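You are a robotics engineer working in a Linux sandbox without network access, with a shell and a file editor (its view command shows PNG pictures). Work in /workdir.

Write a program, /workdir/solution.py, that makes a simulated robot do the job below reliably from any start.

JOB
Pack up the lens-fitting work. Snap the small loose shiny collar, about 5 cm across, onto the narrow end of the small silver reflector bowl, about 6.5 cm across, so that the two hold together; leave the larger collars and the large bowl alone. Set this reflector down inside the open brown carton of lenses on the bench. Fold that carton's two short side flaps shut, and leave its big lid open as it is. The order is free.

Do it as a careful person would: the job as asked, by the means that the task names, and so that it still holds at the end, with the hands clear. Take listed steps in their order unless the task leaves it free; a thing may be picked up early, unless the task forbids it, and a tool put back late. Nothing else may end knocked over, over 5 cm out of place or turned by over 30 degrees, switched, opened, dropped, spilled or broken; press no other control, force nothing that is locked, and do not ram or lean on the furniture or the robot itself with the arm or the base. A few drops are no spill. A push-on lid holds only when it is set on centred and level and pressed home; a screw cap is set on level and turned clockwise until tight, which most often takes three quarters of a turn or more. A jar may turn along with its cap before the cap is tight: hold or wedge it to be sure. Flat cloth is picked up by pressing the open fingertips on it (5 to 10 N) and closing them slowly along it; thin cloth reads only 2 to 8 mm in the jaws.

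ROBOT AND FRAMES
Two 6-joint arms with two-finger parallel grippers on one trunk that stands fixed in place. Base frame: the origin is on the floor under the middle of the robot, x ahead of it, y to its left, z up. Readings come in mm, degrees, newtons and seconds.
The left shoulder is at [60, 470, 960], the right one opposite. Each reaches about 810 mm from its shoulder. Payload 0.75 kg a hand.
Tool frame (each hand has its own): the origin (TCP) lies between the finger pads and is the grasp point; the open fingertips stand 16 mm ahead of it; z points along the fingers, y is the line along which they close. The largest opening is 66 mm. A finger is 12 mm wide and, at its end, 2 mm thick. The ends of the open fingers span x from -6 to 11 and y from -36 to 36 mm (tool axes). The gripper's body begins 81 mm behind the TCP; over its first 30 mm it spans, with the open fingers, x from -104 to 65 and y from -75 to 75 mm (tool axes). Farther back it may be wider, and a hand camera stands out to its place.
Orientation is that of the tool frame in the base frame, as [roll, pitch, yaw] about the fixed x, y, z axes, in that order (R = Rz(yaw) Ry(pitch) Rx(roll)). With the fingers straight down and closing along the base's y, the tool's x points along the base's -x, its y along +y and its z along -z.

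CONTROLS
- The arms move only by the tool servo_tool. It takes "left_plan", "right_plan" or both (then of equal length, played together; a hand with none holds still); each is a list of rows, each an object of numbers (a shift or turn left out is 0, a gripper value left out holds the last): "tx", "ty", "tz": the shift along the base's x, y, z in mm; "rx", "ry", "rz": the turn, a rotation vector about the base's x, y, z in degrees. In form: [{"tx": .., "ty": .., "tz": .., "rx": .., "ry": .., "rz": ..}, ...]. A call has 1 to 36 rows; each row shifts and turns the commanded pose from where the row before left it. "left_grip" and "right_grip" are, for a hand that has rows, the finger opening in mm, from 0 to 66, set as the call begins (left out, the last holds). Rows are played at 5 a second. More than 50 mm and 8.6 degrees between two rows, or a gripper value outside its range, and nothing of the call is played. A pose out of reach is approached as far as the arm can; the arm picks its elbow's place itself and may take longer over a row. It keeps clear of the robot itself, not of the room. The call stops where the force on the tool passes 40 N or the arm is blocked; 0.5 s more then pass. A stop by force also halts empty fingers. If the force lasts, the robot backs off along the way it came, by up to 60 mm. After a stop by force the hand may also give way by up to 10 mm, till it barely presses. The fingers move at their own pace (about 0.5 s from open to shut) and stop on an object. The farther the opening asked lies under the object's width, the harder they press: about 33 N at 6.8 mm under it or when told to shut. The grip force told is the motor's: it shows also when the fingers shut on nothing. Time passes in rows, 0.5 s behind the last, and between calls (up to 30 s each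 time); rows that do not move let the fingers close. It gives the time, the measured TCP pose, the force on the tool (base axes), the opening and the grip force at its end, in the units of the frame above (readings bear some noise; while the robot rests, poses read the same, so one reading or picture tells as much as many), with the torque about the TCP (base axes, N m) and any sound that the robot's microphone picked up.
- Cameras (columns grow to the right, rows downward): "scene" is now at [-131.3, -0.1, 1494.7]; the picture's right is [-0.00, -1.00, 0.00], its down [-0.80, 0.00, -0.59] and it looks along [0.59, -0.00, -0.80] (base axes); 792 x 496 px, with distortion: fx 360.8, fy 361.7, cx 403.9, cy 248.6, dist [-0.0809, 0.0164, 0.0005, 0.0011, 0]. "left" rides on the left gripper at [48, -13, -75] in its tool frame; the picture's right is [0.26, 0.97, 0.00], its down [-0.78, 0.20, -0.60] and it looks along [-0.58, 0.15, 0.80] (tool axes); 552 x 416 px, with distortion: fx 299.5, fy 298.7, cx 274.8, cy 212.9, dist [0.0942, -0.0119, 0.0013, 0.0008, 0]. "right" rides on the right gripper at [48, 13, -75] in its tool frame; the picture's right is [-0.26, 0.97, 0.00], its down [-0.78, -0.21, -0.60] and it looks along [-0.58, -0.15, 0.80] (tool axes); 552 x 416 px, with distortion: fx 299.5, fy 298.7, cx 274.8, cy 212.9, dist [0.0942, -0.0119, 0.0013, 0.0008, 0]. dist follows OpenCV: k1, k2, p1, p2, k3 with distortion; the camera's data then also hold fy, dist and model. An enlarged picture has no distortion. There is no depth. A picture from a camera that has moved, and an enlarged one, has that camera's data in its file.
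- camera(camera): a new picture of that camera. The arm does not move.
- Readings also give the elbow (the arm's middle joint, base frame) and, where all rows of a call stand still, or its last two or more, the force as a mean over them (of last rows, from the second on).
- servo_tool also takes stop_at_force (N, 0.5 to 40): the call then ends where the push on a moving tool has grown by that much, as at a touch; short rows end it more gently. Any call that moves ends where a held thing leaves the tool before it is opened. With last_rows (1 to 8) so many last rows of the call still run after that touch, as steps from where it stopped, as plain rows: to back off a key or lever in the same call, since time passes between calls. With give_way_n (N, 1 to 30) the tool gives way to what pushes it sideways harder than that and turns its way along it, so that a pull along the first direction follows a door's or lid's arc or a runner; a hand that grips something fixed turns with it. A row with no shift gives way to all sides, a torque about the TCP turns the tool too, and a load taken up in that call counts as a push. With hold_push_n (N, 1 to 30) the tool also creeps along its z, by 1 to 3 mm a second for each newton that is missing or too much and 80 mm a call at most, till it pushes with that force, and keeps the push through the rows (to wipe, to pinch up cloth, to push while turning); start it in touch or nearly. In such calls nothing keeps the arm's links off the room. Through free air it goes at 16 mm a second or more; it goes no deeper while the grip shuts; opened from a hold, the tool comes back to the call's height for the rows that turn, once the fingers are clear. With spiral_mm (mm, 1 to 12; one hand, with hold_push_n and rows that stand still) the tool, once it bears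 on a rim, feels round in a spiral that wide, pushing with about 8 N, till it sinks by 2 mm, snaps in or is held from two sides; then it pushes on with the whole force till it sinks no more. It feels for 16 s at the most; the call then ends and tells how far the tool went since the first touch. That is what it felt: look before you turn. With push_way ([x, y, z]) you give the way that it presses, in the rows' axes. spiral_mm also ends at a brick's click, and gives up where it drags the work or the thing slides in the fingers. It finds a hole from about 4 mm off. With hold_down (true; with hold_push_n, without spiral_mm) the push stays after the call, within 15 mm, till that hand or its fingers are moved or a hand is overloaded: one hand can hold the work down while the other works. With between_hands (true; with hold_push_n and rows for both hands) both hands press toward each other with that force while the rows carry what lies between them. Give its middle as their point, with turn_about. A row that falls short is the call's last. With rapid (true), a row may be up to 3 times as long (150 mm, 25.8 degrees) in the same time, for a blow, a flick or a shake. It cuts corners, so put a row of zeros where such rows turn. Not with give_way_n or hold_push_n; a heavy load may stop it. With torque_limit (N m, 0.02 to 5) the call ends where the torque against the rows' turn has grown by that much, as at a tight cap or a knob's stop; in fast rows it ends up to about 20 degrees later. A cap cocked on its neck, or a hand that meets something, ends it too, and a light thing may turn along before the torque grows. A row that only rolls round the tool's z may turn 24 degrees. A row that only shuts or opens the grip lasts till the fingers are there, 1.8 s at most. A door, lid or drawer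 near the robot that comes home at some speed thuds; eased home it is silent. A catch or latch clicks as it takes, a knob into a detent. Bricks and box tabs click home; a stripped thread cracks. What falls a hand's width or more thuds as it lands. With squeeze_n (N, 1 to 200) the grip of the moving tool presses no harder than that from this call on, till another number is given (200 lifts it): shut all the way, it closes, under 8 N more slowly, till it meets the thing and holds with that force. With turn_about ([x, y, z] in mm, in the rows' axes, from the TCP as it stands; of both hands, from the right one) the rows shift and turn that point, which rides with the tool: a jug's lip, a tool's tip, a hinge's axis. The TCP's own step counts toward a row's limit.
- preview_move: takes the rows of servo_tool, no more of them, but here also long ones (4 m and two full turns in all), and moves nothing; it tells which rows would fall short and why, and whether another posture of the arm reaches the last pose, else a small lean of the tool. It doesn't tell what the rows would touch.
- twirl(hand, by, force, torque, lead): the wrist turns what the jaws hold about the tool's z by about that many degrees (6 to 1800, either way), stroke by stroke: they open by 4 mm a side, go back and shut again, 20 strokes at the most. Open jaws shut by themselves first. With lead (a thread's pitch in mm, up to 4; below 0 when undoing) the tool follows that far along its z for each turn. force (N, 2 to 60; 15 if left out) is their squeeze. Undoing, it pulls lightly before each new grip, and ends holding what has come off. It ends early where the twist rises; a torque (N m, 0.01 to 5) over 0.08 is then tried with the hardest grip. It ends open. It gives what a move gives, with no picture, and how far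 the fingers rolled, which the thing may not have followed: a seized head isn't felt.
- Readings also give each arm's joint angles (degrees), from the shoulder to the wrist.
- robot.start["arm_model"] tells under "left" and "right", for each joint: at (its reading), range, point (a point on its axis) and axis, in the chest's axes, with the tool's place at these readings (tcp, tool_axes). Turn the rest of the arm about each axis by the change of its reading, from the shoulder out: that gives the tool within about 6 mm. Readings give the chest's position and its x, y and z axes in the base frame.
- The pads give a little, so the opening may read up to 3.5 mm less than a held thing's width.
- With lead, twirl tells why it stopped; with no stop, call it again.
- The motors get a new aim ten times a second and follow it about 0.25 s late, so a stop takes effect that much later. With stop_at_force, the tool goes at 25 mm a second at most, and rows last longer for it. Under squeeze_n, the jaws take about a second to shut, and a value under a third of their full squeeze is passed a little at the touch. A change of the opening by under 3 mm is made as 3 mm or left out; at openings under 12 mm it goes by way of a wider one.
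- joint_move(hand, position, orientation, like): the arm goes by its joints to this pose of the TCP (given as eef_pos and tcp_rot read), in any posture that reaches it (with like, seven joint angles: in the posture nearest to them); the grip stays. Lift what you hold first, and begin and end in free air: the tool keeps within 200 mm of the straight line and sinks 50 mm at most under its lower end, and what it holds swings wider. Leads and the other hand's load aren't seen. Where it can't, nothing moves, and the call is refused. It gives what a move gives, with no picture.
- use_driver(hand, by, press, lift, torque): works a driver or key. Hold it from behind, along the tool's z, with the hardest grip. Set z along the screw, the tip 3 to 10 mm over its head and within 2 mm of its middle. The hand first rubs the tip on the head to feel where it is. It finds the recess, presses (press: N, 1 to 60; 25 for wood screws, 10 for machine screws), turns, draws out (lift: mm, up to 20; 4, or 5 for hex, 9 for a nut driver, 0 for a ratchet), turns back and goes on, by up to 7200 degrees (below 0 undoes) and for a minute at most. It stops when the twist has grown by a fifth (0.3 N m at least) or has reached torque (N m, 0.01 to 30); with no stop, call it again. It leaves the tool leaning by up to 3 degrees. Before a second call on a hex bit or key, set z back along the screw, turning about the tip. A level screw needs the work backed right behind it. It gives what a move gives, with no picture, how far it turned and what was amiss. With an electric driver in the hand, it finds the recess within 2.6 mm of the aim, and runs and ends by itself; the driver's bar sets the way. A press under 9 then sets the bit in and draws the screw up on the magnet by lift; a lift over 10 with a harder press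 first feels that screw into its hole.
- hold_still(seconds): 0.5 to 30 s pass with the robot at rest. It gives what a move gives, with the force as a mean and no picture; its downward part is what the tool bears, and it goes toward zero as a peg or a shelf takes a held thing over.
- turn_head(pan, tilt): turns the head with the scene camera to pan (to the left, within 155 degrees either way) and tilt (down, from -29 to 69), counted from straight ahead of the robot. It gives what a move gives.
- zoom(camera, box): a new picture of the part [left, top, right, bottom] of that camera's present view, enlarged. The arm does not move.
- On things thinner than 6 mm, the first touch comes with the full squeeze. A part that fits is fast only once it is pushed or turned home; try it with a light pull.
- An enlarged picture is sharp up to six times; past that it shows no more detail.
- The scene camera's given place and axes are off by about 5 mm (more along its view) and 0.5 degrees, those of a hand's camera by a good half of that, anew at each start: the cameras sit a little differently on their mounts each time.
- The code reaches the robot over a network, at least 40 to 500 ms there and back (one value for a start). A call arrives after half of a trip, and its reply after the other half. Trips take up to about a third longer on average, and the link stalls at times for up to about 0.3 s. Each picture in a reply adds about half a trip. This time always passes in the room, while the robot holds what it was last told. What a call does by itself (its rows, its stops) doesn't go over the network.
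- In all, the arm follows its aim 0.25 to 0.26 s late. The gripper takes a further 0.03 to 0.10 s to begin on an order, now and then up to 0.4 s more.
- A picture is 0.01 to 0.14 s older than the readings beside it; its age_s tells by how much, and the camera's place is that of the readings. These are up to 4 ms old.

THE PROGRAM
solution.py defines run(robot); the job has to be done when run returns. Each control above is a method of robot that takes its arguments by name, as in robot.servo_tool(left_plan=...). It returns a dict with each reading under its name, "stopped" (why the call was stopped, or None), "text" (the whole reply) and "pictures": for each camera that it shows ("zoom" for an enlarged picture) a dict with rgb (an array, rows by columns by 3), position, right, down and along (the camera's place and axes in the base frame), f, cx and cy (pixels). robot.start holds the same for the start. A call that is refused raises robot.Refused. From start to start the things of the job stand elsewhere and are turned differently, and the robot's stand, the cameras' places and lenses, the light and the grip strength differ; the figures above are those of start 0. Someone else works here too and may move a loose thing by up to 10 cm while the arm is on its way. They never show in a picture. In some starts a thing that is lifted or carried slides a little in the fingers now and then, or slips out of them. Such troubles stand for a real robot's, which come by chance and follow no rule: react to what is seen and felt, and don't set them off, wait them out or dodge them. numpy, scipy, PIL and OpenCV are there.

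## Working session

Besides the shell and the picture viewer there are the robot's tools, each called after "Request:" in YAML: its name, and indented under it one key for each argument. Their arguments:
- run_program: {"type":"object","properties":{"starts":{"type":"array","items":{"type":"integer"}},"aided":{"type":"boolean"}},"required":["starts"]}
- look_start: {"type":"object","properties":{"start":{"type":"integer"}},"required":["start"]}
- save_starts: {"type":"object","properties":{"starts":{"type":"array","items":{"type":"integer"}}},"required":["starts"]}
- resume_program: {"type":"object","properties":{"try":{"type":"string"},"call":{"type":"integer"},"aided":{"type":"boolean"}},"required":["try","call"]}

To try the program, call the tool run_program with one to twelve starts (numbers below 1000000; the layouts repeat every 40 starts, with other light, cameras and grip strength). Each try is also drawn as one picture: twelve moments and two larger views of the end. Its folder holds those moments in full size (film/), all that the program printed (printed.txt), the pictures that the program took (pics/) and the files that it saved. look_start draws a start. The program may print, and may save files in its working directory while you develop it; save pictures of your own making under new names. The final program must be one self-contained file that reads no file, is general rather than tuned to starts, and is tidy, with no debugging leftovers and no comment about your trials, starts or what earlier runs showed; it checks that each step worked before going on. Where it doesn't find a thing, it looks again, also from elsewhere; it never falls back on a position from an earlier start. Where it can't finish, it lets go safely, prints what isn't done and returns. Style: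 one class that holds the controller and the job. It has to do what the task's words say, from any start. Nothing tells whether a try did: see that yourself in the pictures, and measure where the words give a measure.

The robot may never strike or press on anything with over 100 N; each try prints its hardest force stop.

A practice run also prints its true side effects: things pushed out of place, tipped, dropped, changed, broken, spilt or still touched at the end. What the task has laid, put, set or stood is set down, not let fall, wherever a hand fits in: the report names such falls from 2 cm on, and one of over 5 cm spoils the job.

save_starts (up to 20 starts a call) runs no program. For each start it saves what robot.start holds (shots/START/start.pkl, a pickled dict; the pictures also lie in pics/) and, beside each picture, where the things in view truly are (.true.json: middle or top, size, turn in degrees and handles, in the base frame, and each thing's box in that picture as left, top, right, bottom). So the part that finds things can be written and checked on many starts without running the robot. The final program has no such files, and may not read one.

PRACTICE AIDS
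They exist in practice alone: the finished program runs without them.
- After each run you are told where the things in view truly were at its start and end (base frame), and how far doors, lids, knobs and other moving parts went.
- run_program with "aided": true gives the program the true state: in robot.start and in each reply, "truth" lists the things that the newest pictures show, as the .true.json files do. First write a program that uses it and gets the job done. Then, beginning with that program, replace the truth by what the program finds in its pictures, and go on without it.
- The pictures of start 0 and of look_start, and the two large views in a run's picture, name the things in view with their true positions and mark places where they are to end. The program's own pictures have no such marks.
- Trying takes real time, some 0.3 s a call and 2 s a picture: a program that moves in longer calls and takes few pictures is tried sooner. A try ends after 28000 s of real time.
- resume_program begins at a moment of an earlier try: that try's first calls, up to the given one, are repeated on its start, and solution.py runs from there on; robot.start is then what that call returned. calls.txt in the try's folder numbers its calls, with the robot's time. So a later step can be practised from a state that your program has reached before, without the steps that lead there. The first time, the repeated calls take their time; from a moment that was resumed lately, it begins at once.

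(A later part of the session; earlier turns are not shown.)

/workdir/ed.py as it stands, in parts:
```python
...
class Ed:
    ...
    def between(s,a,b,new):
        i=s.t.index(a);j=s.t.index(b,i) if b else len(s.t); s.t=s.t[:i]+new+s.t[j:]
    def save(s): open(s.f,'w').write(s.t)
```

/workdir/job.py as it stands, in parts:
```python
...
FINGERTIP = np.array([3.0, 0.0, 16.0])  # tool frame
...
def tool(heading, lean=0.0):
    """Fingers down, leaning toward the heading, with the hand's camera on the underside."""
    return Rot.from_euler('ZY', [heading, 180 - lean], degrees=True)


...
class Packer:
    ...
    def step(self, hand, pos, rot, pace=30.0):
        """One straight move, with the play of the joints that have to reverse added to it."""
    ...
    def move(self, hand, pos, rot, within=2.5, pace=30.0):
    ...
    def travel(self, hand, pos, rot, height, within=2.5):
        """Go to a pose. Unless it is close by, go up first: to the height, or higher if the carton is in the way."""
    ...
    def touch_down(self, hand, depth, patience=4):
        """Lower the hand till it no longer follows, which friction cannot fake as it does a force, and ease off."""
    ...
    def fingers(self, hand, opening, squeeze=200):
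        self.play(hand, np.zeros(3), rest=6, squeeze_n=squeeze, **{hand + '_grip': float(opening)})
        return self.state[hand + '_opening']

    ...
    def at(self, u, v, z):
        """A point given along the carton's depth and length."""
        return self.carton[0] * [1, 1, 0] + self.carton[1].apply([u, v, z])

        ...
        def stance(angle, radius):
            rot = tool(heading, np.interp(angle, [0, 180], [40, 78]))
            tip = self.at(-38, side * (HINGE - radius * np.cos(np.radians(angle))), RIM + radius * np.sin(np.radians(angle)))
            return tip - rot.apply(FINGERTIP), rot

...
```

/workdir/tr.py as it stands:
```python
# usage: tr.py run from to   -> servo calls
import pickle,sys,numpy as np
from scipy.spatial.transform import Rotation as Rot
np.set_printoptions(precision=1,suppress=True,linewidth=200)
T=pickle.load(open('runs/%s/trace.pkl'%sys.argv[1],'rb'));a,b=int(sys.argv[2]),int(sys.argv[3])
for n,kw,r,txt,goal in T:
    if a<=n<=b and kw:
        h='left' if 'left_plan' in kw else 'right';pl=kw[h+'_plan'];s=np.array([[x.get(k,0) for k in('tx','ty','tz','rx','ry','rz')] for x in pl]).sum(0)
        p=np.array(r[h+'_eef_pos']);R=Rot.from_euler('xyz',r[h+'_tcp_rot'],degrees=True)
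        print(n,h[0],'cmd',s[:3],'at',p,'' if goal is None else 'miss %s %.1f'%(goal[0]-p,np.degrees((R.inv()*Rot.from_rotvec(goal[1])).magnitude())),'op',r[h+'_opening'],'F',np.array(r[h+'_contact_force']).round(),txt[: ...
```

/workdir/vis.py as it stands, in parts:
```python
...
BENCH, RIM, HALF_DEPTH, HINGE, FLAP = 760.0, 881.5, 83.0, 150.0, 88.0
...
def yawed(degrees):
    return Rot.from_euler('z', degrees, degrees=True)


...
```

```bash
cd /workdir && cat vis.py
```

```text
import numpy as np
from scipy.ndimage import gaussian_filter, map_coordinates, maximum_filter
from scipy.spatial.transform import Rotation as Rot

UP = np.array([0.0, 0.0, 1.0])
LEVEL = Rot.identity()

# Round parts, measured from their foot. A ring is (radius, height, offset of a rolled edge's outline, +1 where it gets
# brighter outward and 0 where that depends on what it mirrors). The body's discs (radius, height) hide what is behind.
BOWL = dict(name='bowl', pad=16.0, squeeze=7,
            rings=[(23.1, 24.1, -1.55, 1), (23.1, 24.1, 1.3, 0), (34.8, 1.7, 0, -1), (32.7, 2.0, 0, 1)],
            body=[(32, 6), (30.5, 12), (28, 18), (25.5, 24)])
BOWL_BY_CLIPS = dict(BOWL, pad=27.0, squeeze=15)
COLLAR = dict(name='collar', pad=10.0, squeeze=35,
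              rings=[(25.85, 13.2, -0.72, 1), (25.85, 13.2, 0.68, 0), (7.8, 27.5, 0, 1), (9.0, 27.5, 0, 0),
                     (26.7, 0, 0, 0)],
              body=[(26.7, 0), (26.7, 6), (26.7, 13), (16.5, 17), (14, 22), (11.5, 27)])
SEAT = 25.5
REFLECTOR = dict(name='reflector', pad=SEAT + 8, squeeze=25,
                 rings=[(r, z + SEAT, *rest) for r, z, *rest in COLLAR['rings']] + BOWL['rings'][2:],
                 body=BOWL['body'] + [(r, z + SEAT) for r, z in COLLAR['body']])
CLIP_RADIUS, CLIP_WIDTH, CLIP_TOP = 28.3, 6.0, 32.5
FINGER_OUTLINE = np.array([(10.4, 37.6, 6), (8.5, 33, 16), (-1.6, 33, 16), (-5.6, 34, 6)])
BENCH, RIM, HALF_DEPTH, HINGE, FLAP = 760.0, 881.5, 83.0, 150.0, 88.0
FLAP_OPEN = 195.0


def unit(vectors):
    return vectors / np.linalg.norm(vectors, axis=-1, keepdims=True)


def yawed(degrees):
    return Rot.from_euler('z', degrees, degrees=True)


def project(pic, points):
    rays = points - pic['position']
    depth = rays @ pic['along']
    return pic['cx'] + pic['f'] * (rays @ pic['right']) / depth, pic['cy'] + pic['f'] * (rays @ pic['down']) / depth


def sample(pic, image, points):
    col, row = project(pic, points)
    return map_coordinates(image, [row, col], order=1, cval=np.nan)


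def grey(pic):
    return pic['rgb'].mean(2)


def brownness(pic):
    rgb = pic['rgb'] + 6.0
    return 200 * np.clip((rgb[..., 0] - rgb[..., 2]) / (rgb[..., 0] + rgb[..., 2]), 0.05, 0.3)


def blurred(pic, image, point, mm):
    return gaussian_filter(image, max(0.6, mm * pic['f'] / np.linalg.norm(point - pic['position'])))


def discs(shape, foot, rot):
    return [(foot + rot.apply([0, 0, z]), r) for r, z in shape['body']]


def in_sight(points, eye, cover):
    clear = np.ones(len(points), bool)
    for centre, radius in cover:
        share = (centre[2] - points[:, 2]) / (eye[2] - points[:, 2])
        clear &= (share < 0) | (np.linalg.norm(points + share[:, None] * (eye - points) - centre, axis=1) > radius)
    return clear


def ring_edges(shape, foot, rot, eye, cover=(), spacing=2.5):
    """Visible edge points of a round part, their outward normals, and each one's sign and ring number."""
    local_eye = rot.inv().apply(eye - foot)
    edges = []
    for number, (radius, height, offset, sign) in enumerate(shape['rings']):
        angle = np.linspace(0, 2 * np.pi, int(2 * np.pi * max(radius, 15) / spacing), endpoint=False)
        radial = np.c_[np.cos(angle), np.sin(angle), 0 * angle]
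        points = radius * radial + height * UP
        normals = unit(np.cross(np.cross(UP, radial), local_eye - points))
        points += offset * normals
        seen = in_sight(points, local_eye, [(z * UP, r) for r, z in shape['body'] if z > height + 2])
        points = foot + rot.apply(points)
        seen &= in_sight(points, eye, cover)
        edges.append((points[seen], rot.apply(normals)[seen], np.full(seen.sum(), sign), np.full(seen.sum(), number)))
    return [np.concatenate(part) for part in zip(*edges)]


def line_edges(lines, foot, rot, eye, spacing):
    """Edge points along straight lines that have the brighter side on their left, as the eye sees them."""
    edges = []
    for number, (start, end) in enumerate(lines):
        start, end = foot + rot.apply(start), foot + rot.apply(end)
        points = np.linspace(start, end, int(np.linalg.norm(end - start) / spacing) + 4)[1:-1]
        edges.append((points, unit(np.cross(eye - points, end - start)), np.ones(len(points)), np.full(len(points), number)))
    return [np.concatenate(part) for part in zip(*edges)]


def flap_lines(side, angle):
    """The three free edges of a side flap, anticlockwise round it as seen from above."""
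    reach = FLAP * np.array([0, -side * np.cos(np.radians(angle)), np.sin(np.radians(angle))])
    corners = np.array([(78, side * HINGE, 0), (66, side * HINGE, 0) + reach,
                        (-66, side * HINGE, 0) + reach, (-74, side * HINGE, 0)])
    corners = corners if reach[1] > 0 else corners[::-1]
    return list(zip(corners, corners[1:]))


def carton_lines(flaps):
    """Where the carton's brown ends, about the middle of its rim, with the brown on each line's left."""
    lid = np.array([-55, 0, -71])
    far_right, far_left, near_left, near_right = (
        np.array([u * HALF_DEPTH, v * (HINGE + 1), 0]) for u, v in ((1, -1), (1, 1), (-1, 1), (-1, -1)))
    lines = [(far_right, far_left), (near_left, near_left + lid), (near_right + lid, near_right),
             (near_right * [1, 0.4, 1], near_left * [1, 0.4, 1])]
    for side, rim in ((1, (far_left, near_left)), (-1, (near_right, far_right))):
        lines += flap_lines(side, flaps[side]) if flaps[side] > 90 else [rim]
    return lines


def contrast(pic, image, edges, shifts, width, limit):
    """How well the edges that have a sign match the picture when moved by each of the shifts."""
    points, normals, signs, numbers = edges
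    scores = []
    for number in np.unique(numbers[signs != 0]):
        own = numbers == number
        at, step = points[own] + shifts[:, None], width * signs[own, None] * normals[own]
        rise = sample(pic, image, at + step) - sample(pic, image, at - step)
        scores.append(np.nan_to_num(np.clip(rise / limit, -1, 1)).mean(1))
    return np.mean(scores, 0) + np.min(scores, 0) if scores else np.zeros(len(shifts))


def refine(pic, image, edges_at, foot, rot, freedom, windows, clear):
    """Fit a pose to the picture's edges, and tell the share of the model's edges that are there.

    freedom is the doubt in x, y, z (mm) and about them (degrees); a step of clear in the image is a full edge.
    Mirroring parts show many false edges, so many poses at once settle on their nearest ones and the best wins."""
    weight = 1 / np.r_[freedom[:3], np.radians(freedom[3:])] ** 2
    moved, match = np.zeros(6), 0.0
    for window in windows:
        points, normals, signs, _ = edges_at(foot, rot)
        offsets, index = np.linspace(-window, window, 61), np.arange(len(points))
        profile = np.stack([sample(pic, blurred(pic, layer, foot, window / 20), points[:, None] + offsets[:, None] * normals[:, None])
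                            for layer in np.moveaxis(np.atleast_3d(image), 2, 0)])
        shown = np.isfinite(profile[0]).all(1).sum()
        if shown < 15:
            return foot, rot, 0.0
        rise = np.nan_to_num(np.roll(profile, -2, 2) - np.roll(profile, 2, 2))
        rise = np.where(signs[:, None] == 0, np.sqrt((rise ** 2).mean(0)), signs[:, None] * rise.mean(0))
        peaks = np.where(rise == maximum_filter(rise, (1, 5)), np.clip(rise / clear, 0, 1), 0)
        peaks[:, [0, 1, 2, -3, -2, -1]] = 0
        rows = np.c_[normals, np.cross(points - foot, normals)]
        scatter = np.linalg.inv(rows.T @ rows / len(rows) / (window / 5) ** 2 + np.diag(weight))
        changes = np.random.default_rng(0).multivariate_normal(np.zeros(6), scatter, 150)
        for spread in window / np.array([6, 10, 14]):
            pull = peaks[:, None] * np.exp(-((offsets[:, None] - offsets) / spread) ** 2 / 2)
            target, fit = offsets[pull.argmax(2)], pull.max(2)
            for _ in range(3):
                slot = np.clip(np.rint((changes @ rows.T / window + 1) * 30), 0, 60).astype(int)
                trust = fit[index, slot] / spread ** 2 / 5
                changes = np.linalg.solve((rows.T * trust[:, None]) @ rows + np.diag(weight),
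                                          ((trust * target[index, slot]) @ rows - weight * moved)[..., None])[..., 0]
        matches = fit[index, slot].sum(1) / max(shown, 0.6 * len(points))
        best = np.argmax(matches - 0.01 * (moved + changes) ** 2 @ weight)
        moved, match = moved + changes[best], matches[best]
        foot, rot = foot + changes[best, :3], Rot.from_rotvec(changes[best, 3:]) * rot
    return foot, rot, match


def grid(*axes):
    return np.stack(np.meshgrid(*axes, indexing='ij'), -1)


def candidates(pic, shape, centre, span, heights=(0,), rot=LEVEL, cover=(), count=3):
    """The likeliest places of a round part within the span (x, y) of the centre."""
    shifts = grid(np.arange(-span[0], span[0] + 1, 1.5), np.arange(-span[1], span[1] + 1, 1.5), heights)
    edges = ring_edges(shape, centre, rot, pic['position'], cover, 6)
    image = np.log(blurred(pic, grey(pic), centre, 0.8) + 10)
    score = contrast(pic, image, edges, shifts.reshape(-1, 3), 1.4, 0.3).reshape(shifts.shape[:3])
    peaks = score == maximum_filter(score, (15, 15, 9))
    return centre + shifts[peaks][np.argsort(-score[peaks])[:count]]


def fit_part(pic, shape, foot, rot, freedom, cover=()):
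    return refine(pic, np.log(pic['rgb'] + 20.0), lambda f, r: ring_edges(shape, f, r, pic['position'], cover),
                  foot, rot, freedom, (5, 4, 3), 0.08)


def fit_loose(pic, shape, foot, rot, span, cover=()):
    """Fit a part that may have tipped, or slid by up to the span, from the given pose."""
    freedom, middle = (3, 3, 3, 5, 5, 0.01), rot.apply([0, 0, shape['body'][-1][1] / 2])
    fits = [fit_part(pic, shape, foot, rot, freedom, cover)]
    for tip, headings in ((0, 1), (12, 6), (24, 12)):
        if max(fit[2] for fit in fits) > 0.5:
            break
        for heading in np.linspace(0, 360, headings, endpoint=False):
            turn = Rot.from_rotvec(yawed(heading).apply([tip, 0, 0]), degrees=True)
            guess = candidates(pic, shape, foot + middle - turn.apply(middle), (span, span), (-8, 0), turn * rot, cover, 1)[0]
            fits.append(fit_part(pic, shape, guess, turn * rot, (6, 6, 8, 6, 6, 0.01), cover))
    return max(fits, key=lambda fit: fit[2])


def clip_evidence(pic, foot, rot):
    """For each heading from 0 to 179 degrees, how well the upright edges of the bowl's two clips fit it."""
    angle = np.radians(np.arange(360))
    heights = np.linspace(CLIP_TOP - 9, CLIP_TOP - 0.5, 14)
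    wall = np.c_[CLIP_RADIUS * np.cos(angle), CLIP_RADIUS * np.sin(angle), 0 * angle] + heights[:, None, None] * UP
    wall = foot + rot.apply(wall.reshape(-1, 3)).reshape(wall.shape)
    across = unit(np.cross(pic['position'] - wall, rot.apply(UP)))
    image = np.log(blurred(pic, grey(pic), foot, 0.2) + 15)
    strips = np.array([sample(pic, image, wall + offset * across) for offset in np.linspace(-1, 1, 7)])
    rise = np.nan_to_num(strips[2:] - strips[:-2])
    side = np.abs(np.clip(rise, -0.1, 0.1).mean(1)).max(0)
    half = round(np.degrees(CLIP_WIDTH / 2 / CLIP_RADIUS))
    score = gaussian_filter(np.sqrt(np.roll(side, half) * np.roll(side, -half)), 2, mode='wrap')
    return score[:180] + score[180:]


def fit_carton(pic, flaps, guess=None):
    """The middle of the carton's rim, its turn, and how well it matches."""
    image, lines, eye = brownness(pic), carton_lines(flaps), pic['position']
    if guess is None:
        centre = eye + pic['along'] * (RIM - eye[2]) / pic['along'][2]
        shifts = grid(np.arange(-300, 301, 10), np.arange(-400, 401, 10), [0]).reshape(-1, 3)
        soft, best = blurred(pic, image, centre, 5), -np.inf
        for yaw in range(-40, 41, 4):
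            score = contrast(pic, soft, line_edges(lines, centre, yawed(yaw), eye, 30), shifts, 10, 25)
            if score.max() > best:
                best, guess = score.max(), (centre + shifts[score.argmax()], yawed(yaw))
    return refine(pic, image, lambda f, r: line_edges(lines, f, r, eye, 6), *guess,
                  (50, 50, 0.01, 0.01, 0.01, 20), (40, 25), 8)


def flap_angle(pic, carton, side):
    angles = np.r_[0:20:2, 20:205:5]
    image = np.log(blurred(pic, grey(pic), carton[0], 1.0) + 10)
    scores = []
    for angle in angles:
        points, normals = line_edges(flap_lines(side, angle), *carton, pic['position'], 4)[:2]
        rise = np.max([np.abs(sample(pic, image, points + (k + 2) * normals) - sample(pic, image, points + (k - 2) * normals))
                       for k in (-2, 0, 2)], 0)
        scores.append(np.nan_to_num(np.minimum(rise, 0.15)).mean())
    return float(angles[np.argmax(scores)])


def mount_error(pic, pos, rot):
    """How far the open fingertips seem to lie from their place, in the picture of their hand's camera."""
    outlines = (FINGER_OUTLINE[::-1], FINGER_OUTLINE * [1, -1, 1])
    lines = [line for outline in outlines for line in zip(outline, outline[1:])]
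    seen, _, match = refine(pic, np.minimum(grey(pic), 90), lambda f, r: line_edges(lines, f, r, pic['position'], 1),
                            pos, rot, (4, 4, 4, 0.01, 0.01, 0.01), (12, 7, 4), 6)
    return seen - pos, match
```

```bash
cd /workdir && cat dev.py exp12.py ed.py show.py sm.py td.py; ls runs/025_start25 runs/025_start25/film
```

```text
import pickle, builtins
LOG = open('log.txt', 'w', buffering=1) if __name__ != 'solution' else None
def print(*a, **k):
    builtins.print(*a, **k, file=LOG)
    if str(a[0]).startswith(('Setback', 'head', 'Not')) or 'STOP' in str(a[0]): builtins.print(*a, **k)
class Spy:
    """dev only: remembers truth, saves pictures"""
    def __init__(s, robot):
        s._r = robot; s.start = robot.start; s.Refused = robot.Refused; s.truth = {}; s.n = 0; s.last = {}; s.note(robot.start); s.trace = [(0, {}, s.last, '', None)]; s.goal = None
    def note(s, r):
        for t in r.get('truth', []):
            if 'top' in t or t['name'] in ('lens', 'tissue paper'): continue
            s.truth[t['name']] = t
        if 'left_eef_pos' in r: s.last = {k: v for k, v in r.items() if k not in ('pictures', 'text', 'truth')}
    def __getattr__(s, name):
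        def call(**kw):
            r = getattr(s._r, name)(**kw); s.note(r); s.n += 1
            if name == 'servo_tool': s.trace.append((s.n, kw, s.last, r['text'] if r.get('stopped') else '', s.goal)); s.goal = None
            if r.get('stopped'): print('  #%d STOP' % s.n, r['stopped'][:90])
            if r.get('heard'): print('  #%d heard' % s.n, r['heard'])
            return r
        return call
    def save(s, p, name):
        p = dict(p); p['read'] = s.last; p['truth'] = dict(s.truth); pickle.dump(p, open(name + '.pkl', 'wb'))
    def tr(s, *names):
        return ' '.join('%s %s' % (n.split()[-1] if 'flap' not in n else n[0], [s.truth.get(n, {}).get(k) for k in (('now',) if 'flap' in n else ('centre', 'yaw', 'tilt'))]) for n in names)
def proj(p, X):
    d = np.array(X, float) - p['position']; z = d @ p['along']
    return np.stack([p['cx'] + p['f'] * (d @ p['right']) / z, p['cy'] + p['f'] * (d @ p['down']) / z], -1)
def zoom_at(robot, c, p, X, rad, name):
    u, v = proj(p, X); H, W = p['rgb'].shape[:2]
    h = min(rad * p['f'] / ((np.array(X) - p['position']) @ p['along']), H / 2); w = h * W / H
    u = np.clip(u, w, W - w); v = np.clip(v, h, H - h)
    robot.save(robot.zoom(camera=c, box=[int(t) for t in (max(u - w, 0), max(v - h, 0), min(u + w, W), min(v + h, H))])['pictures']['zoom'], name)
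np.set_printoptions(precision=1, suppress=True, linewidth=160)
SPOILED_STEPS = 5
class Traced(Packer):
    k = 0
    def note(s, tag, *a):
        if tag in ('look', 'held', 'steer', 'spot'):
            hand, shape, pic, foot, lie, match = a
            if tag != 'steer': s.k += 1
            ex = {} if hand == 'scene' else dict(pose=(s.pose(hand)[0], s.pose(hand)[1].as_rotvec()), opening=s.state[hand + '_opening'], cover=s.cover(hand), held=s.held.get(hand) and (s.held[hand][1], s.held[hand][2].as_rotvec()))
            if tag != 'spot' or match > .3:
                s.robot.save(dict(pic, fit=(foot, lie.as_rotvec(), match), shape=shape['name'], **ex), '%02d_%s_%s' % (s.k, tag, shape['name']))
                print('#%d' % s.robot.n, s.k, tag, shape['name'], foot, lie.as_rotvec(degrees=True)[:2], '%.2f' % match, '|', s.robot.tr('reflector ' + ('collar' if shape is COLLAR else 'bowl')))
        elif tag == 'td': print('%.1f' % a[0], end=' ')
        elif tag == 'carton': print('#%d' % s.robot.n, 'carton', a[0], a[1].as_rotvec(degrees=True)[2].round(1), a[2], '%.2f' % a[3], '|', s.robot.tr('left dust flap', 'right dust flap'))
        else: print('#%d' % s.robot.n, tag, *[round(float(x), 2) if isinstance(x, float) else np.array(x) if isinstance(x, tuple) else x for x in a])
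    def step(s, hand, pos, rot, pace=30.0):
        s.robot.goal = (pos - s.shift[hand], (s.skew[hand].inv() * rot).as_rotvec())
        return super().step(hand, pos, rot, pace)
    def picture(s, name, centre, radius):
        pic = super().picture(name, centre, radius)
        if name == 'scene' and radius > 60: s.robot.save(pic, 'h%03d_r%d' % (s.robot.n, radius))
        return pic
def run(robot):
    robot = Spy(robot); P = Traced(robot)
    try: P.run()
    finally: pickle.dump(robot.trace, open('trace.pkl', 'wb'))
    print('head', P.head_shift, 'flaps', P.flaps, 'skew', [P.skew[h].as_rotvec(degrees=True) for h in SIDE], P.shift)

def run(robot):
    robot = Spy(robot); P = Traced(robot)
    P.park('left'); P.park('right'); P.find_carton()
    P.spot('scene', COLLAR, P.at(60, 360, BENCH), (220, 220)); P.register_head(); P.find_carton()
    P.skew['right'] = Rot.from_rotvec([.5, .7, 0], degrees=True); P.shift['right'] = np.array([-1.4, -7.1, .7])
    step = P.step
    def spy(hand, pos, rot, pace=30.):
        step(hand, pos, rot, pace); p, r = P.pose(hand); tip = p + r.apply(FINGERTIP)
        if tip[2] < 960:
            pic = Packer.picture(P, 'scene', P.at(-20, -190, RIM - 10), 110); robot.save(pic, 'f%03d' % robot.n)
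            print(robot.n, 'tip', P.carton[1].inv().apply(tip - P.carton[0]), robot.tr('right dust flap'), robot.truth['right dust flap']['centre'], robot.truth['lens carton']['centre'])
    P.step = spy
    P.fold('right')
# tiny editing helpers for job.py / vis.py
class Ed:
    def __init__(s,f): s.f=f; s.t=open(f).read()
    def rep(s,a,b,n=1):
        assert s.t.count(a)==n,(a,s.t.count(a)); s.t=s.t.replace(a,b)
    def between(s,a,b,new):
        i=s.t.index(a);j=s.t.index(b,i) if b else len(s.t); s.t=s.t[:i]+new+s.t[j:]
    def save(s): open(s.f,'w').write(s.t)
# usage: show.py out cols files...   draws saved look/held/steer pictures with fitted rings
import sys,pickle,cv2
from vis import *
SH={'bowl':BOWL,'collar':COLLAR,'reflector':REFLECTOR}
ims=[]
for f in sys.argv[3:]:
    p=pickle.load(open(f,'rb'));im=np.ascontiguousarray(p['rgb'][...,::-1]).copy()
    if 'fit' in p:
        F,R,m=p['fit'];pts=ring_edges(SH[p["shape"]],F,Rot.from_rotvec(R),p["position"],spacing=4)[0]
        for c,r in zip(*project(p,pts)): cv2.circle(im,(int(round(c)),int(round(r))),1,(0,0,255),-1)
        cv2.putText(im,'%.2f'%m,(5,40),0,.6,(0,255,0),2)
    k=min(552/im.shape[1],416/im.shape[0]);im=cv2.resize(im,None,fx=k,fy=k,interpolation=cv2.INTER_AREA)[:416,:552];im=np.pad(im,((0,416-im.shape[0]),(0,552-im.shape[1]),(0,0)))
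    cv2.putText(im,f.split('/')[-1][:-4],(5,18),0,.6,(0,255,0),2);ims.append(im)
c=int(sys.argv[2]);ims+=[ims[0]*0]*(-len(ims)%c)
cv2.imwrite(sys.argv[1],np.vstack([np.hstack(ims[i:i+c]) for i in range(0,len(ims),c)]))
# short summary of runs: sm.py 024*
import sys,glob,re
for d in sorted(sum((glob.glob('runs/'+a) for a in sys.argv[1:]),[])):
    print('==',d[5:]);L=open(d+'/log.txt').read().split('\n');out=[];errs=0;press=[]
    for l in L:
        if '   err' in l: errs+=1;last=l[l.index('['):]
        elif '   press' in l: press.append(l[l.index('['):])
        elif ' pull ' in l: out.append('steers %d last %s; press n=%d %s pull %s'%(errs,last,len(press),press[-1] if press else '',l.split()[-1]));errs=0;press=[]
        elif re.search('Setback|Not done|STOP',l): out.append(l.strip()[:70])
        elif re.search(r' (bring|plan|stow|assemble|width) ',l): out.append(re.sub(r'\s+',' ',l)[:80])
        elif 'stood' in l: out.append(re.sub(r'\s+',' ',l)[-110:])
    lows=[m.group(1)+':'+m.group(2) for l in L for m in [re.search(r'(\d+ (?:look|held|steer|spot) \w+) .*\] (0\.\d\d) \|',l)] if m and float(m.group(2))<.55]
    print('\n'.join(out));print('low:',lows[:12]);print('carton:',[re.search(r'\{.*\} \d\.\d\d',l).group() for l in L if ' carton ' in l and '{' in l][-4:])
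# all touch-down sequences: step dz / Fz
import pickle,sys,glob,numpy as np
for d in sorted(sum((glob.glob('runs/'+a) for a in sys.argv[1:]),[])):
    T=pickle.load(open(d+'/trace.pkl','rb'));seq=[]
    for (n0,_,r0,_,_),(n,kw,r,txt,goal) in zip(T,T[1:]):
        h='left' if 'left_plan' in kw else 'right';pl=kw[h+'_plan']
        if abs(sum(x.get('tz',0) for x in pl)+3)<1e-6 and pl[-1].get('tz'):
            seq.append('%.1f/%.0f'%(r0[h+'_eef_pos'][2]-r[h+'_eef_pos'][2],r[h+'_contact_force'][2]));z=r[h+'_eef_pos'][2];hh=h
        elif seq:
            if z>825: print(d[5:],n,hh[0],'%.0f'%z,' '.join(seq))
            seq=[]
runs/025_start25:
01_spot_collar.pkl
02_look_collar.pkl
03_spot_collar.pkl
calls.txt
f027.pkl
f029.pkl
f031.pkl
f033.pkl
f035.pkl
f037.pkl
f039.pkl
f041.pkl
f043.pkl
f045.pkl
f047.pkl
f049.pkl
f051.pkl
f053.pkl
film
film.png
h008_r190.pkl
h009_r250.pkl
h024_r190.pkl
h070_r190.pkl
log.txt
pics
printed.txt
solution.py

runs/025_start25/film:
00_0s.png
01_12s.png
02_22s.png
03_33s.png
04_46s.png
05_63s.png
06_68s.png
07_78s.png
08_89s.png
09_99s.png
10_110s.png
11_124s.png
```

```bash
cd /workdir && python3 show.py v/f.png 3 runs/025_start25/f029.pkl runs/025_start25/f031.pkl runs/025_start25/f033.pkl runs/025_start25/f035.pkl runs/025_start25/f037.pkl runs/025_start25/f041.pkl && python3 tr.py runs/025_start25 26 36
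```

```text
Traceback (most recent call last):
  File "/workdir/tr.py", line 5, in <module>
    T=pickle.load(open('runs/%s/trace.pkl'%sys.argv[1],'rb'));a,b=int(sys.argv[2]),int(sys.argv[3])
                  ~~~~^^^^^^^^^^^^^^^^^^^^^^^^^^^^^^^^^^^^^^
FileNotFoundError: [Errno 2] No such file or directory: 'runs/runs/025_start25/trace.pkl'
```

View /workdir/v/f.png

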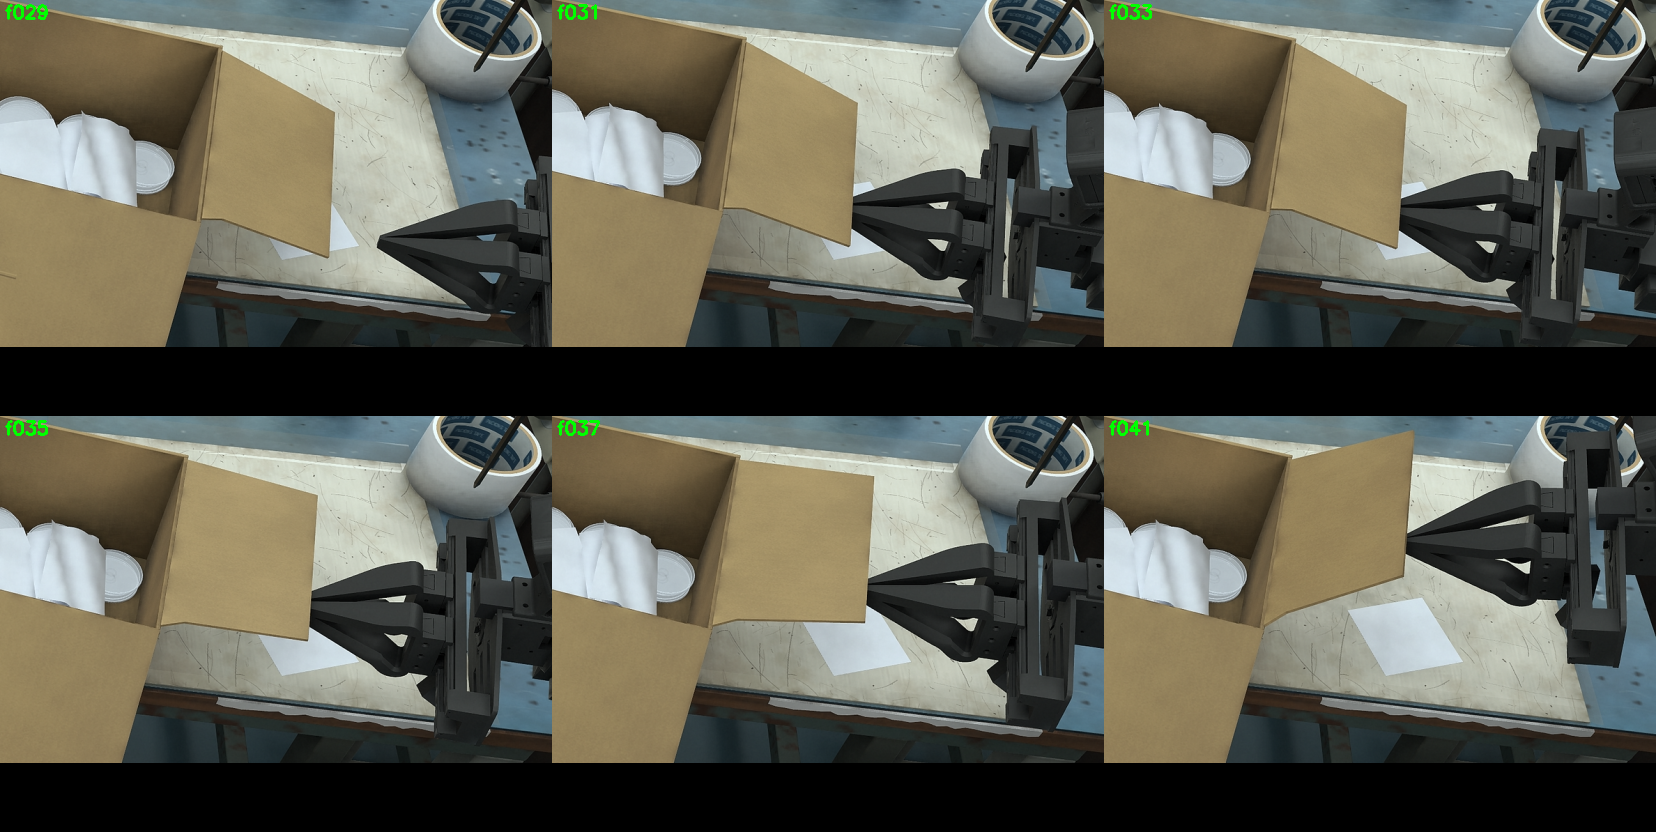

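```bash
cd /workdir && python3 - <<'E'
from ed import Ed
e=Ed('job.py')
e.between("        def stance(angle, radius):","        self.touch_down(hand, 35, 5)",'''        def stance(angle):
            rot = tool(heading, np.interp(angle, [0, 180, 205, 230], [40, 78, 78, 64]))
            radius = np.interp(angle, [195, 230], [62, 92])
            tip = self.at(-38, side * (HINGE - radius * np.cos(np.radians(angle))), RIM + radius * np.sin(np.radians(angle)))
            return tip - rot.apply(FINGERTIP), rot

        self.fingers(hand, 0, 5)
        start = min(self.flaps[side] + 35, 230)
        behind, rot = stance(start)
        self.travel(hand, behind - yawed(heading).apply([65 * (start > 150), 0, 0]), rot, 1000 if start < 170 else 970, 5)
        self.move(hand, behind, rot, 5, 15)
        for angle in np.linspace(start, 22, int(start / 20) + 1)[1:]:
            self.step(hand, *stance(angle), 10)
''')
e.save()
E
python3 td.py '024*' '021*' | cut -c1-330
```

```text
021_start12 50 l 896 1.6/2 2.1/4 2.1/4 1.4/6 2.9/6 2.6/6 3.6/6 2.4/6 1.9/7 0.1/8 0.1/10 0.3/11 0.1/13
021_start12 474 l 924 -1.0/-2 -0.4/2 6.0/1 1.3/1 3.1/1 0.2/4 0.0/4 0.2/6
021_start12 519 r 836 -0.6/0 -0.4/1 -0.1/5 3.9/4 2.7/5 0.5/5 2.9/4 3.1/6 2.7/6 3.1/5 3.0/6 0.3/7 0.7/10 0.4/12
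021_start12 552 r 905 1.3/4 1.8/5 1.2/6 3.2/5 2.4/6 0.7/9 0.1/12 0.1/14 0.0/17
021_start2 50 l 900 1.0/4 2.4/5 1.3/6 3.0/6 2.5/6 2.8/6 2.3/6 0.1/7 0.1/9 0.1/10 0.3/13
021_start2 357 l 922 3.5/2 3.5/1 1.0/2 0.0/2 0.0/2 3.0/3 2.7/0 -0.1/3 0.9/6 0.2/7 0.0/9 0.0/10
021_start2 407 r 832 1.6/3 3.8/2 2.0/3 1.2/5 2.0/5 3.3/5 2.9/6 2.9/5 3.1/5 0.8/8 0.8/10 1.0/14 0.3/16 0.0/17 0.4/20
021_start2 442 r 903 2.6/4 1.4/6 1.1/6 3.8/6 2.3/6 2.0/8 0.2/13 0.2/14 -0.1/21 0.1/23
021_start27 56 l 895 3.5/-1 0.8/3 1.7/5 2.0/5 2.8/6 2.4/6 2.6/6 3.2/7 3.8/6 3.4/5 1.7/7 0.0/7 0.1/9 0.4/11 0.2/12
021_start6 48 l 900 2.3/3 1.9/4 -0.5/5 3.0/6 3.6/6 2.9/6 3.8/5 1.7/6 0.3/9 0.0/11 0.3/13 0.1/14
021_start6 203 l 923 2.3/-1 0.3/3 0.8/2 1.9/3 5.0/2 1.7/3 0.0/2 0.4/4 1.2/8 0.1/10 0.1/11 0.0/11
021_start6 262 r 832 1.8/1 0.0/2 -0.1/4 2.1/6 2.2/5 2.7/6 3.5/5 3.1/5 3.0/5 5.1/5 2.3/5 2.4/5 0.3/7 0.8/8 0.8/9 0.0/11 0.5/14
021_start6 296 r 906 2.3/4 1.6/6 2.4/6 2.3/6 3.0/7 2.9/6 1.4/8 0.2/11 0.1/14 0.0/16 0.2/15
024_start1 52 l 896 0.6/4 2.1/4 1.5/5 1.9/4 2.5/6 2.5/5 2.3/6 4.9/5 2.0/4 2.5/6 0.2/7 0.1/9 0.2/10 0.0/13
024_start1 229 l 923 4.1/5 3.8/5 0.5/6 1.6/4 0.4/5 -0.1/8
024_start1 277 r 834 1.4/4 2.2/3 0.7/5 4.5/4 0.4/6 3.4/6 4.5/6 2.0/6 2.7/6 1.1/8 0.3/10 0.8/12 0.1/12
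024_start1 309 r 904 1.4/3 0.6/5 2.2/7 2.9/6 2.5/7 0.2/10 0.2/14 -0.1/17 0.0/20
024_start2 49 l 900 2.8/2 0.4/6 1.8/6 2.8/4 1.9/6 3.6/6 2.6/6 1.9/6 0.1/8 0.1/9 0.1/10 0.2/11
024_start2 209 l 924 0.0/4 0.4/5 2.2/7 2.6/5 5.0/5 2.6/5 0.9/5 2.0/6 1.1/8 0.3/14 0.2/14 -0.1/15
024_start2 261 r 834 1.9/3 1.6/5 1.6/6 2.1/5 3.7/6 2.3/6 3.3/6 3.2/5 1.4/8 1.4/9 0.9/13 0.1/16 0.2/19
024_start2 294 r 903 2.7/3 2.3/3 0.8/7 3.2/7 2.4/7 1.1/10 0.2/14 0.2/17 0.2/21 0.0/23
024_start25 51 l 898 2.7/2 1.6/2 1.7/4 0.5/6 2.9/6 2.6/6 2.4/5 1.7/8 0.3/10 0.1/12 0.1/14 0.1/16
024_start25 204 l 921 0.6/1 2.6/2 -0.4/1 2.1/3 1.7/2 1.3/3 2.7/2 1.9/2 0.4/5 0.1/7 -0.1/9
024_start25 257 r 837 -1.1/-4 1.6/-2 2.7/-2 0.4/-1 0.6/0 0.5/1 1.8/2 1.5/3 1.4/2 0.0/4 1.4/5 1.5/5 3.2/6 1.8/6 0.0/9 0.7/10 1.1/11 0.4/13
024_start25 293 r 896 1.8/3 1.5/5 1.6/4 1.8/6 3.5/6 2.2/6 3.8/6 0.9/8 0.3/10 0.3/12 0.2/13 0.3/15
024_start27 52 l 895 1.8/4 4.0/4 -0.6/5 3.9/5 1.6/7 3.5/7 2.5/6 3.6/6 2.4/6 2.5/6 2.5/6 0.6/8 0.3/10 0.3/10 -0.1/12
024_start27 258 l 922 -0.5/0 -0.8/4 3.2/5 3.8/6 2.5/5 0.0/4 0.5/7 0.5/10 0.7/11
024_start27 300 r 851 -1.5/-4 -0.6/-0 1.9/1 0.9/-0 2.8/0 0.2/1 0.3/2
024_start27 341 r 892 2.2/4 0.1/5 2.2/6 3.4/6 2.9/7 2.8/6 3.3/6 2.5/6 3.8/7 0.3/8 0.3/9 0.0/11 0.3/14 0.3/16
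024_start35 52 l 899 1.1/4 1.4/5 2.5/6 2.5/5 2.6/5 3.6/6 2.5/6 1.3/8 0.1/10 0.2/10 0.1/12 0.1/14
024_start35 203 l 922 -1.3/-2 1.2/3 4.8/3 3.4/2 0.7/1 4.2/3 0.0/3 0.3/6 0.0/8 0.0/9
024_start35 256 r 835 -0.8/-4 -0.3/-2 1.9/-1 3.2/-2 0.7/-1 0.9/0 1.6/0 2.2/1 0.1/3 0.1/4 1.8/4 2.3/4 1.3/5 0.6/9 0.8/9 0.7/12 0.3/16
024_start35 289 r 902 1.8/4 1.7/4 1.0/6 2.8/6 1.7/9 0.1/11 0.1/15 0.1/18 0.0/21
024_start38 52 l 899 1.4/2 1.4/4 1.3/6 2.5/5 3.2/5 2.5/6 2.7/6 3.7/6 0.5/7 0.2/9 0.2/10 -0.1/12 0.3/12
024_start38 212 l 926 2.9/6 3.3/8 0.5/13 0.4/14 0.1/15 0.0/16
024_start38 261 r 836 -0.1/6 2.9/5 0.9/5 2.9/6 3.3/4 2.2/5 3.7/6 2.3/7 0.3/7 0.7/9 0.7/12 1.3/12
024_start38 299 r 897 1.4/4 0.7/5 1.2/7 3.9/6 2.7/7 2.7/7 4.0/6 2.0/6 3.3/6 0.4/8 0.2/9 0.3/12 0.2/14 0.2/15
```

```bash
cd /workdir && for s in 25 35 27 38 1 2; do echo "== $s"; grep -A6 ' stow ' runs/024_start$s/log.txt | cut -c1-220; done
```

```text
== 25
#232 stow [ 30.  -50.  -93.5] -10 30 16.13
#238 41 held reflector [ 478.  -124.   814.3] [-0.9  0.9] 0.61 | bowl [[482.0, -128.0, 828.0], -179.0, 4]
-1.1 1.6 2.7 0.4 0.6 0.5 1.8 1.5 1.4 0.0 1.4 1.5 3.2 1.8 0.0 0.7 1.1 0.4 #257 stood [ 482.8 -118.8  810. ]
#261 42 look reflector [ 466.5 -111.6  796.8] [15.8 12.6] 0.43 | bowl [[479.0, -129.0, 809.0], -165.0, 3]
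#265 carton [458.4 -68.9 881.5] -10.4 {1: 2.0, -1: 195.0} 0.91 | l [-0.0] r [197.4]
1.8 1.5 1.6 1.8 3.5 2.2 3.8   #288 heard thud
0.9 0.3 0.3 0.2 0.3 #297 carton [464.8 -44.2 881.5] -10.3 {1: 0.0, -1: 2.0} 0.90 | l [-0.0] r [-0.0]
== 35
#231 stow [ 30.1 -40.  -93.5] -20 20 22.06
#238 41 held reflector [ 434.8 -115.1  814.8] [-0.  -1.1] 0.60 | bowl [[431.0, -108.0, 826.0], 179.0, 1]
-0.8 -0.3 1.9 3.2 0.7 0.9 1.6 2.2 0.1 0.1 1.8 2.3 1.3 0.6 0.8 0.7 0.3 #256 stood [ 439.7 -109.4  812.1]
#260 42 look reflector [427.2 -99.  809.1] [ 3.4 19.6] 0.39 | bowl [[433.0, -101.0, 809.0], 177.0, 3]
#264 carton [411.7 -69.9 881.5] -9.9 {1: 2.0, -1: 195.0} 0.90 | l [-0.0] r [197.2]
1.8 1.7 1.0 2.8   #284 heard thud
1.7 0.1 0.1 0.1 0.0 #294 carton [412.6 -67.3 881.5] -9.9 {1: 0.0, -1: 2.0} 0.89 | l [-0.0] r [-0.0]
== 27
#284 stow [ 30.1 -49.9 -93.5] -10 30 16.19
#292 53 held reflector [ 533.  -168.9  815.1] [-0.2  0.4] 0.58 | bowl [[533.0, -176.0, 825.0], -172.0, 3]
-1.5 -0.6 1.9 0.9 2.8 0.2 0.3 #300 stood [ 535.2 -166.4  817.5]
#304 54 look reflector [ 521.3 -168.2  817.3] [2.9 8.1] 0.39 | bowl [[539.0, -178.0, 809.0], -166.0, 4]
#308 carton [ 512.1 -115.5  881.5] -9.5 {1: 0.0, -1: 195.0} 0.93 | l [-0.0] r [197.1]
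2.2 0.1 2.2 3.4 2.9 2.8 3.3 2.5   #335 heard thud
3.8 0.3 0.3 0.0 0.3 0.3 #345 carton [ 514.  -103.7  881.5] -9.8 {1: 2.0, -1: 2.0} 0.94 | l [-0.0] r [-0.0]
== 38
#239 stow [ 30.  -29.9 -93.5] -10 30 16.02
#248 42 held reflector [ 489.1 -105.5  815. ] [ 0.4 -1.2] 0.61 | bowl [[488.0, -103.0, 830.0], 7.0, 3]
-0.1 2.9 0.9 2.9 3.3 2.2 3.7 2.3 0.3 0.7 0.7 1.3 #261 stood [ 491.4 -105.   795.5]
#264 43 look reflector [ 486.5 -103.6  794.4] [-1.3  6.5] 0.54 | bowl [[489.0, -100.0, 809.0], 6.0, 3]
#269 carton [465.  -71.9 881.5] -9.2 {1: 0.0, -1: 195.0} 0.92 | l [-0.0] r [197.5]
1.4 0.7 1.2 3.9 2.7 2.7 4.0 2.0 3.3 0.4 0.2 0.3 0.2 0.2 #303 carton [469.  -56.2 881.5] -9.6 {1: 0.0, -1: 2.0} 0.94 | l [-0.0] r [-0.0]
#305 carton [469.  -56.1 881.5] -9.6 {1: 0.0, -1: 0.0} 0.93 | l [-0.0] r [-0.0]
== 1
#257 stow [ 30.  -50.  -93.5] -10 20 23.32
#263 49 held reflector [ 479.2 -172.6  817.1] [-0.3  0.4] 0.62 | bowl [[481.0, -171.0, 832.0], -8.0, 2]
1.4 2.2 0.7 4.5 0.4 3.4 4.5 2.0 2.7 1.1 0.3 0.8 0.1 #277 stood [ 481.5 -171.2  794.5]
#280 50 look reflector [ 482.2 -171.   793.1] [2.5 0.2] 0.75 | bowl [[482.0, -170.0, 809.0], -8.0, 4]
#284 carton [ 459.  -117.1  881.5] -10.1 {1: 2.0, -1: 195.0} 0.90 | l [-0.0] r [197.3]
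1.4 0.6 2.2 2.9   #304 heard thud
2.5 0.2 0.2 -0.1 0.0 #313 carton [ 460.8 -113.2  881.5] -9.7 {1: 0.0, -1: 0.0} 0.90 | l [-0.0] r [-0.0]
== 2
#241 stow [ 30.  -39.9 -93.5] -10 15 26.85
#247 43 held reflector [ 434.9 -167.   815.5] [ 0.5 -0.4] 0.62 | bowl [[434.0, -157.0, 832.0], 169.0, 0]
1.9 1.6 1.6 2.1 3.7 2.3 3.3 3.2 1.4 1.4 0.9 0.1 0.2 #261 stood [ 438.  -165.7  793. ]
#264 44 look reflector [ 435.  -165.2  792.4] [1.5 2.8] 0.66 | bowl [[435.0, -156.0, 809.0], 169.0, 3]
#268 carton [ 410.4 -123.1  881.5] -10.1 {1: 4.0, -1: 195.0} 0.92 | l [-0.0] r [197.1]
2.7 2.3 0.8 3.2 2.4   #289 heard thud
1.1 0.2 0.2 0.2 0.0 #298 carton [ 411.2 -121.9  881.5] -10.0 {1: 4.0, -1: 4.0} 0.94 | l [-0.0] r [-0.0]
```

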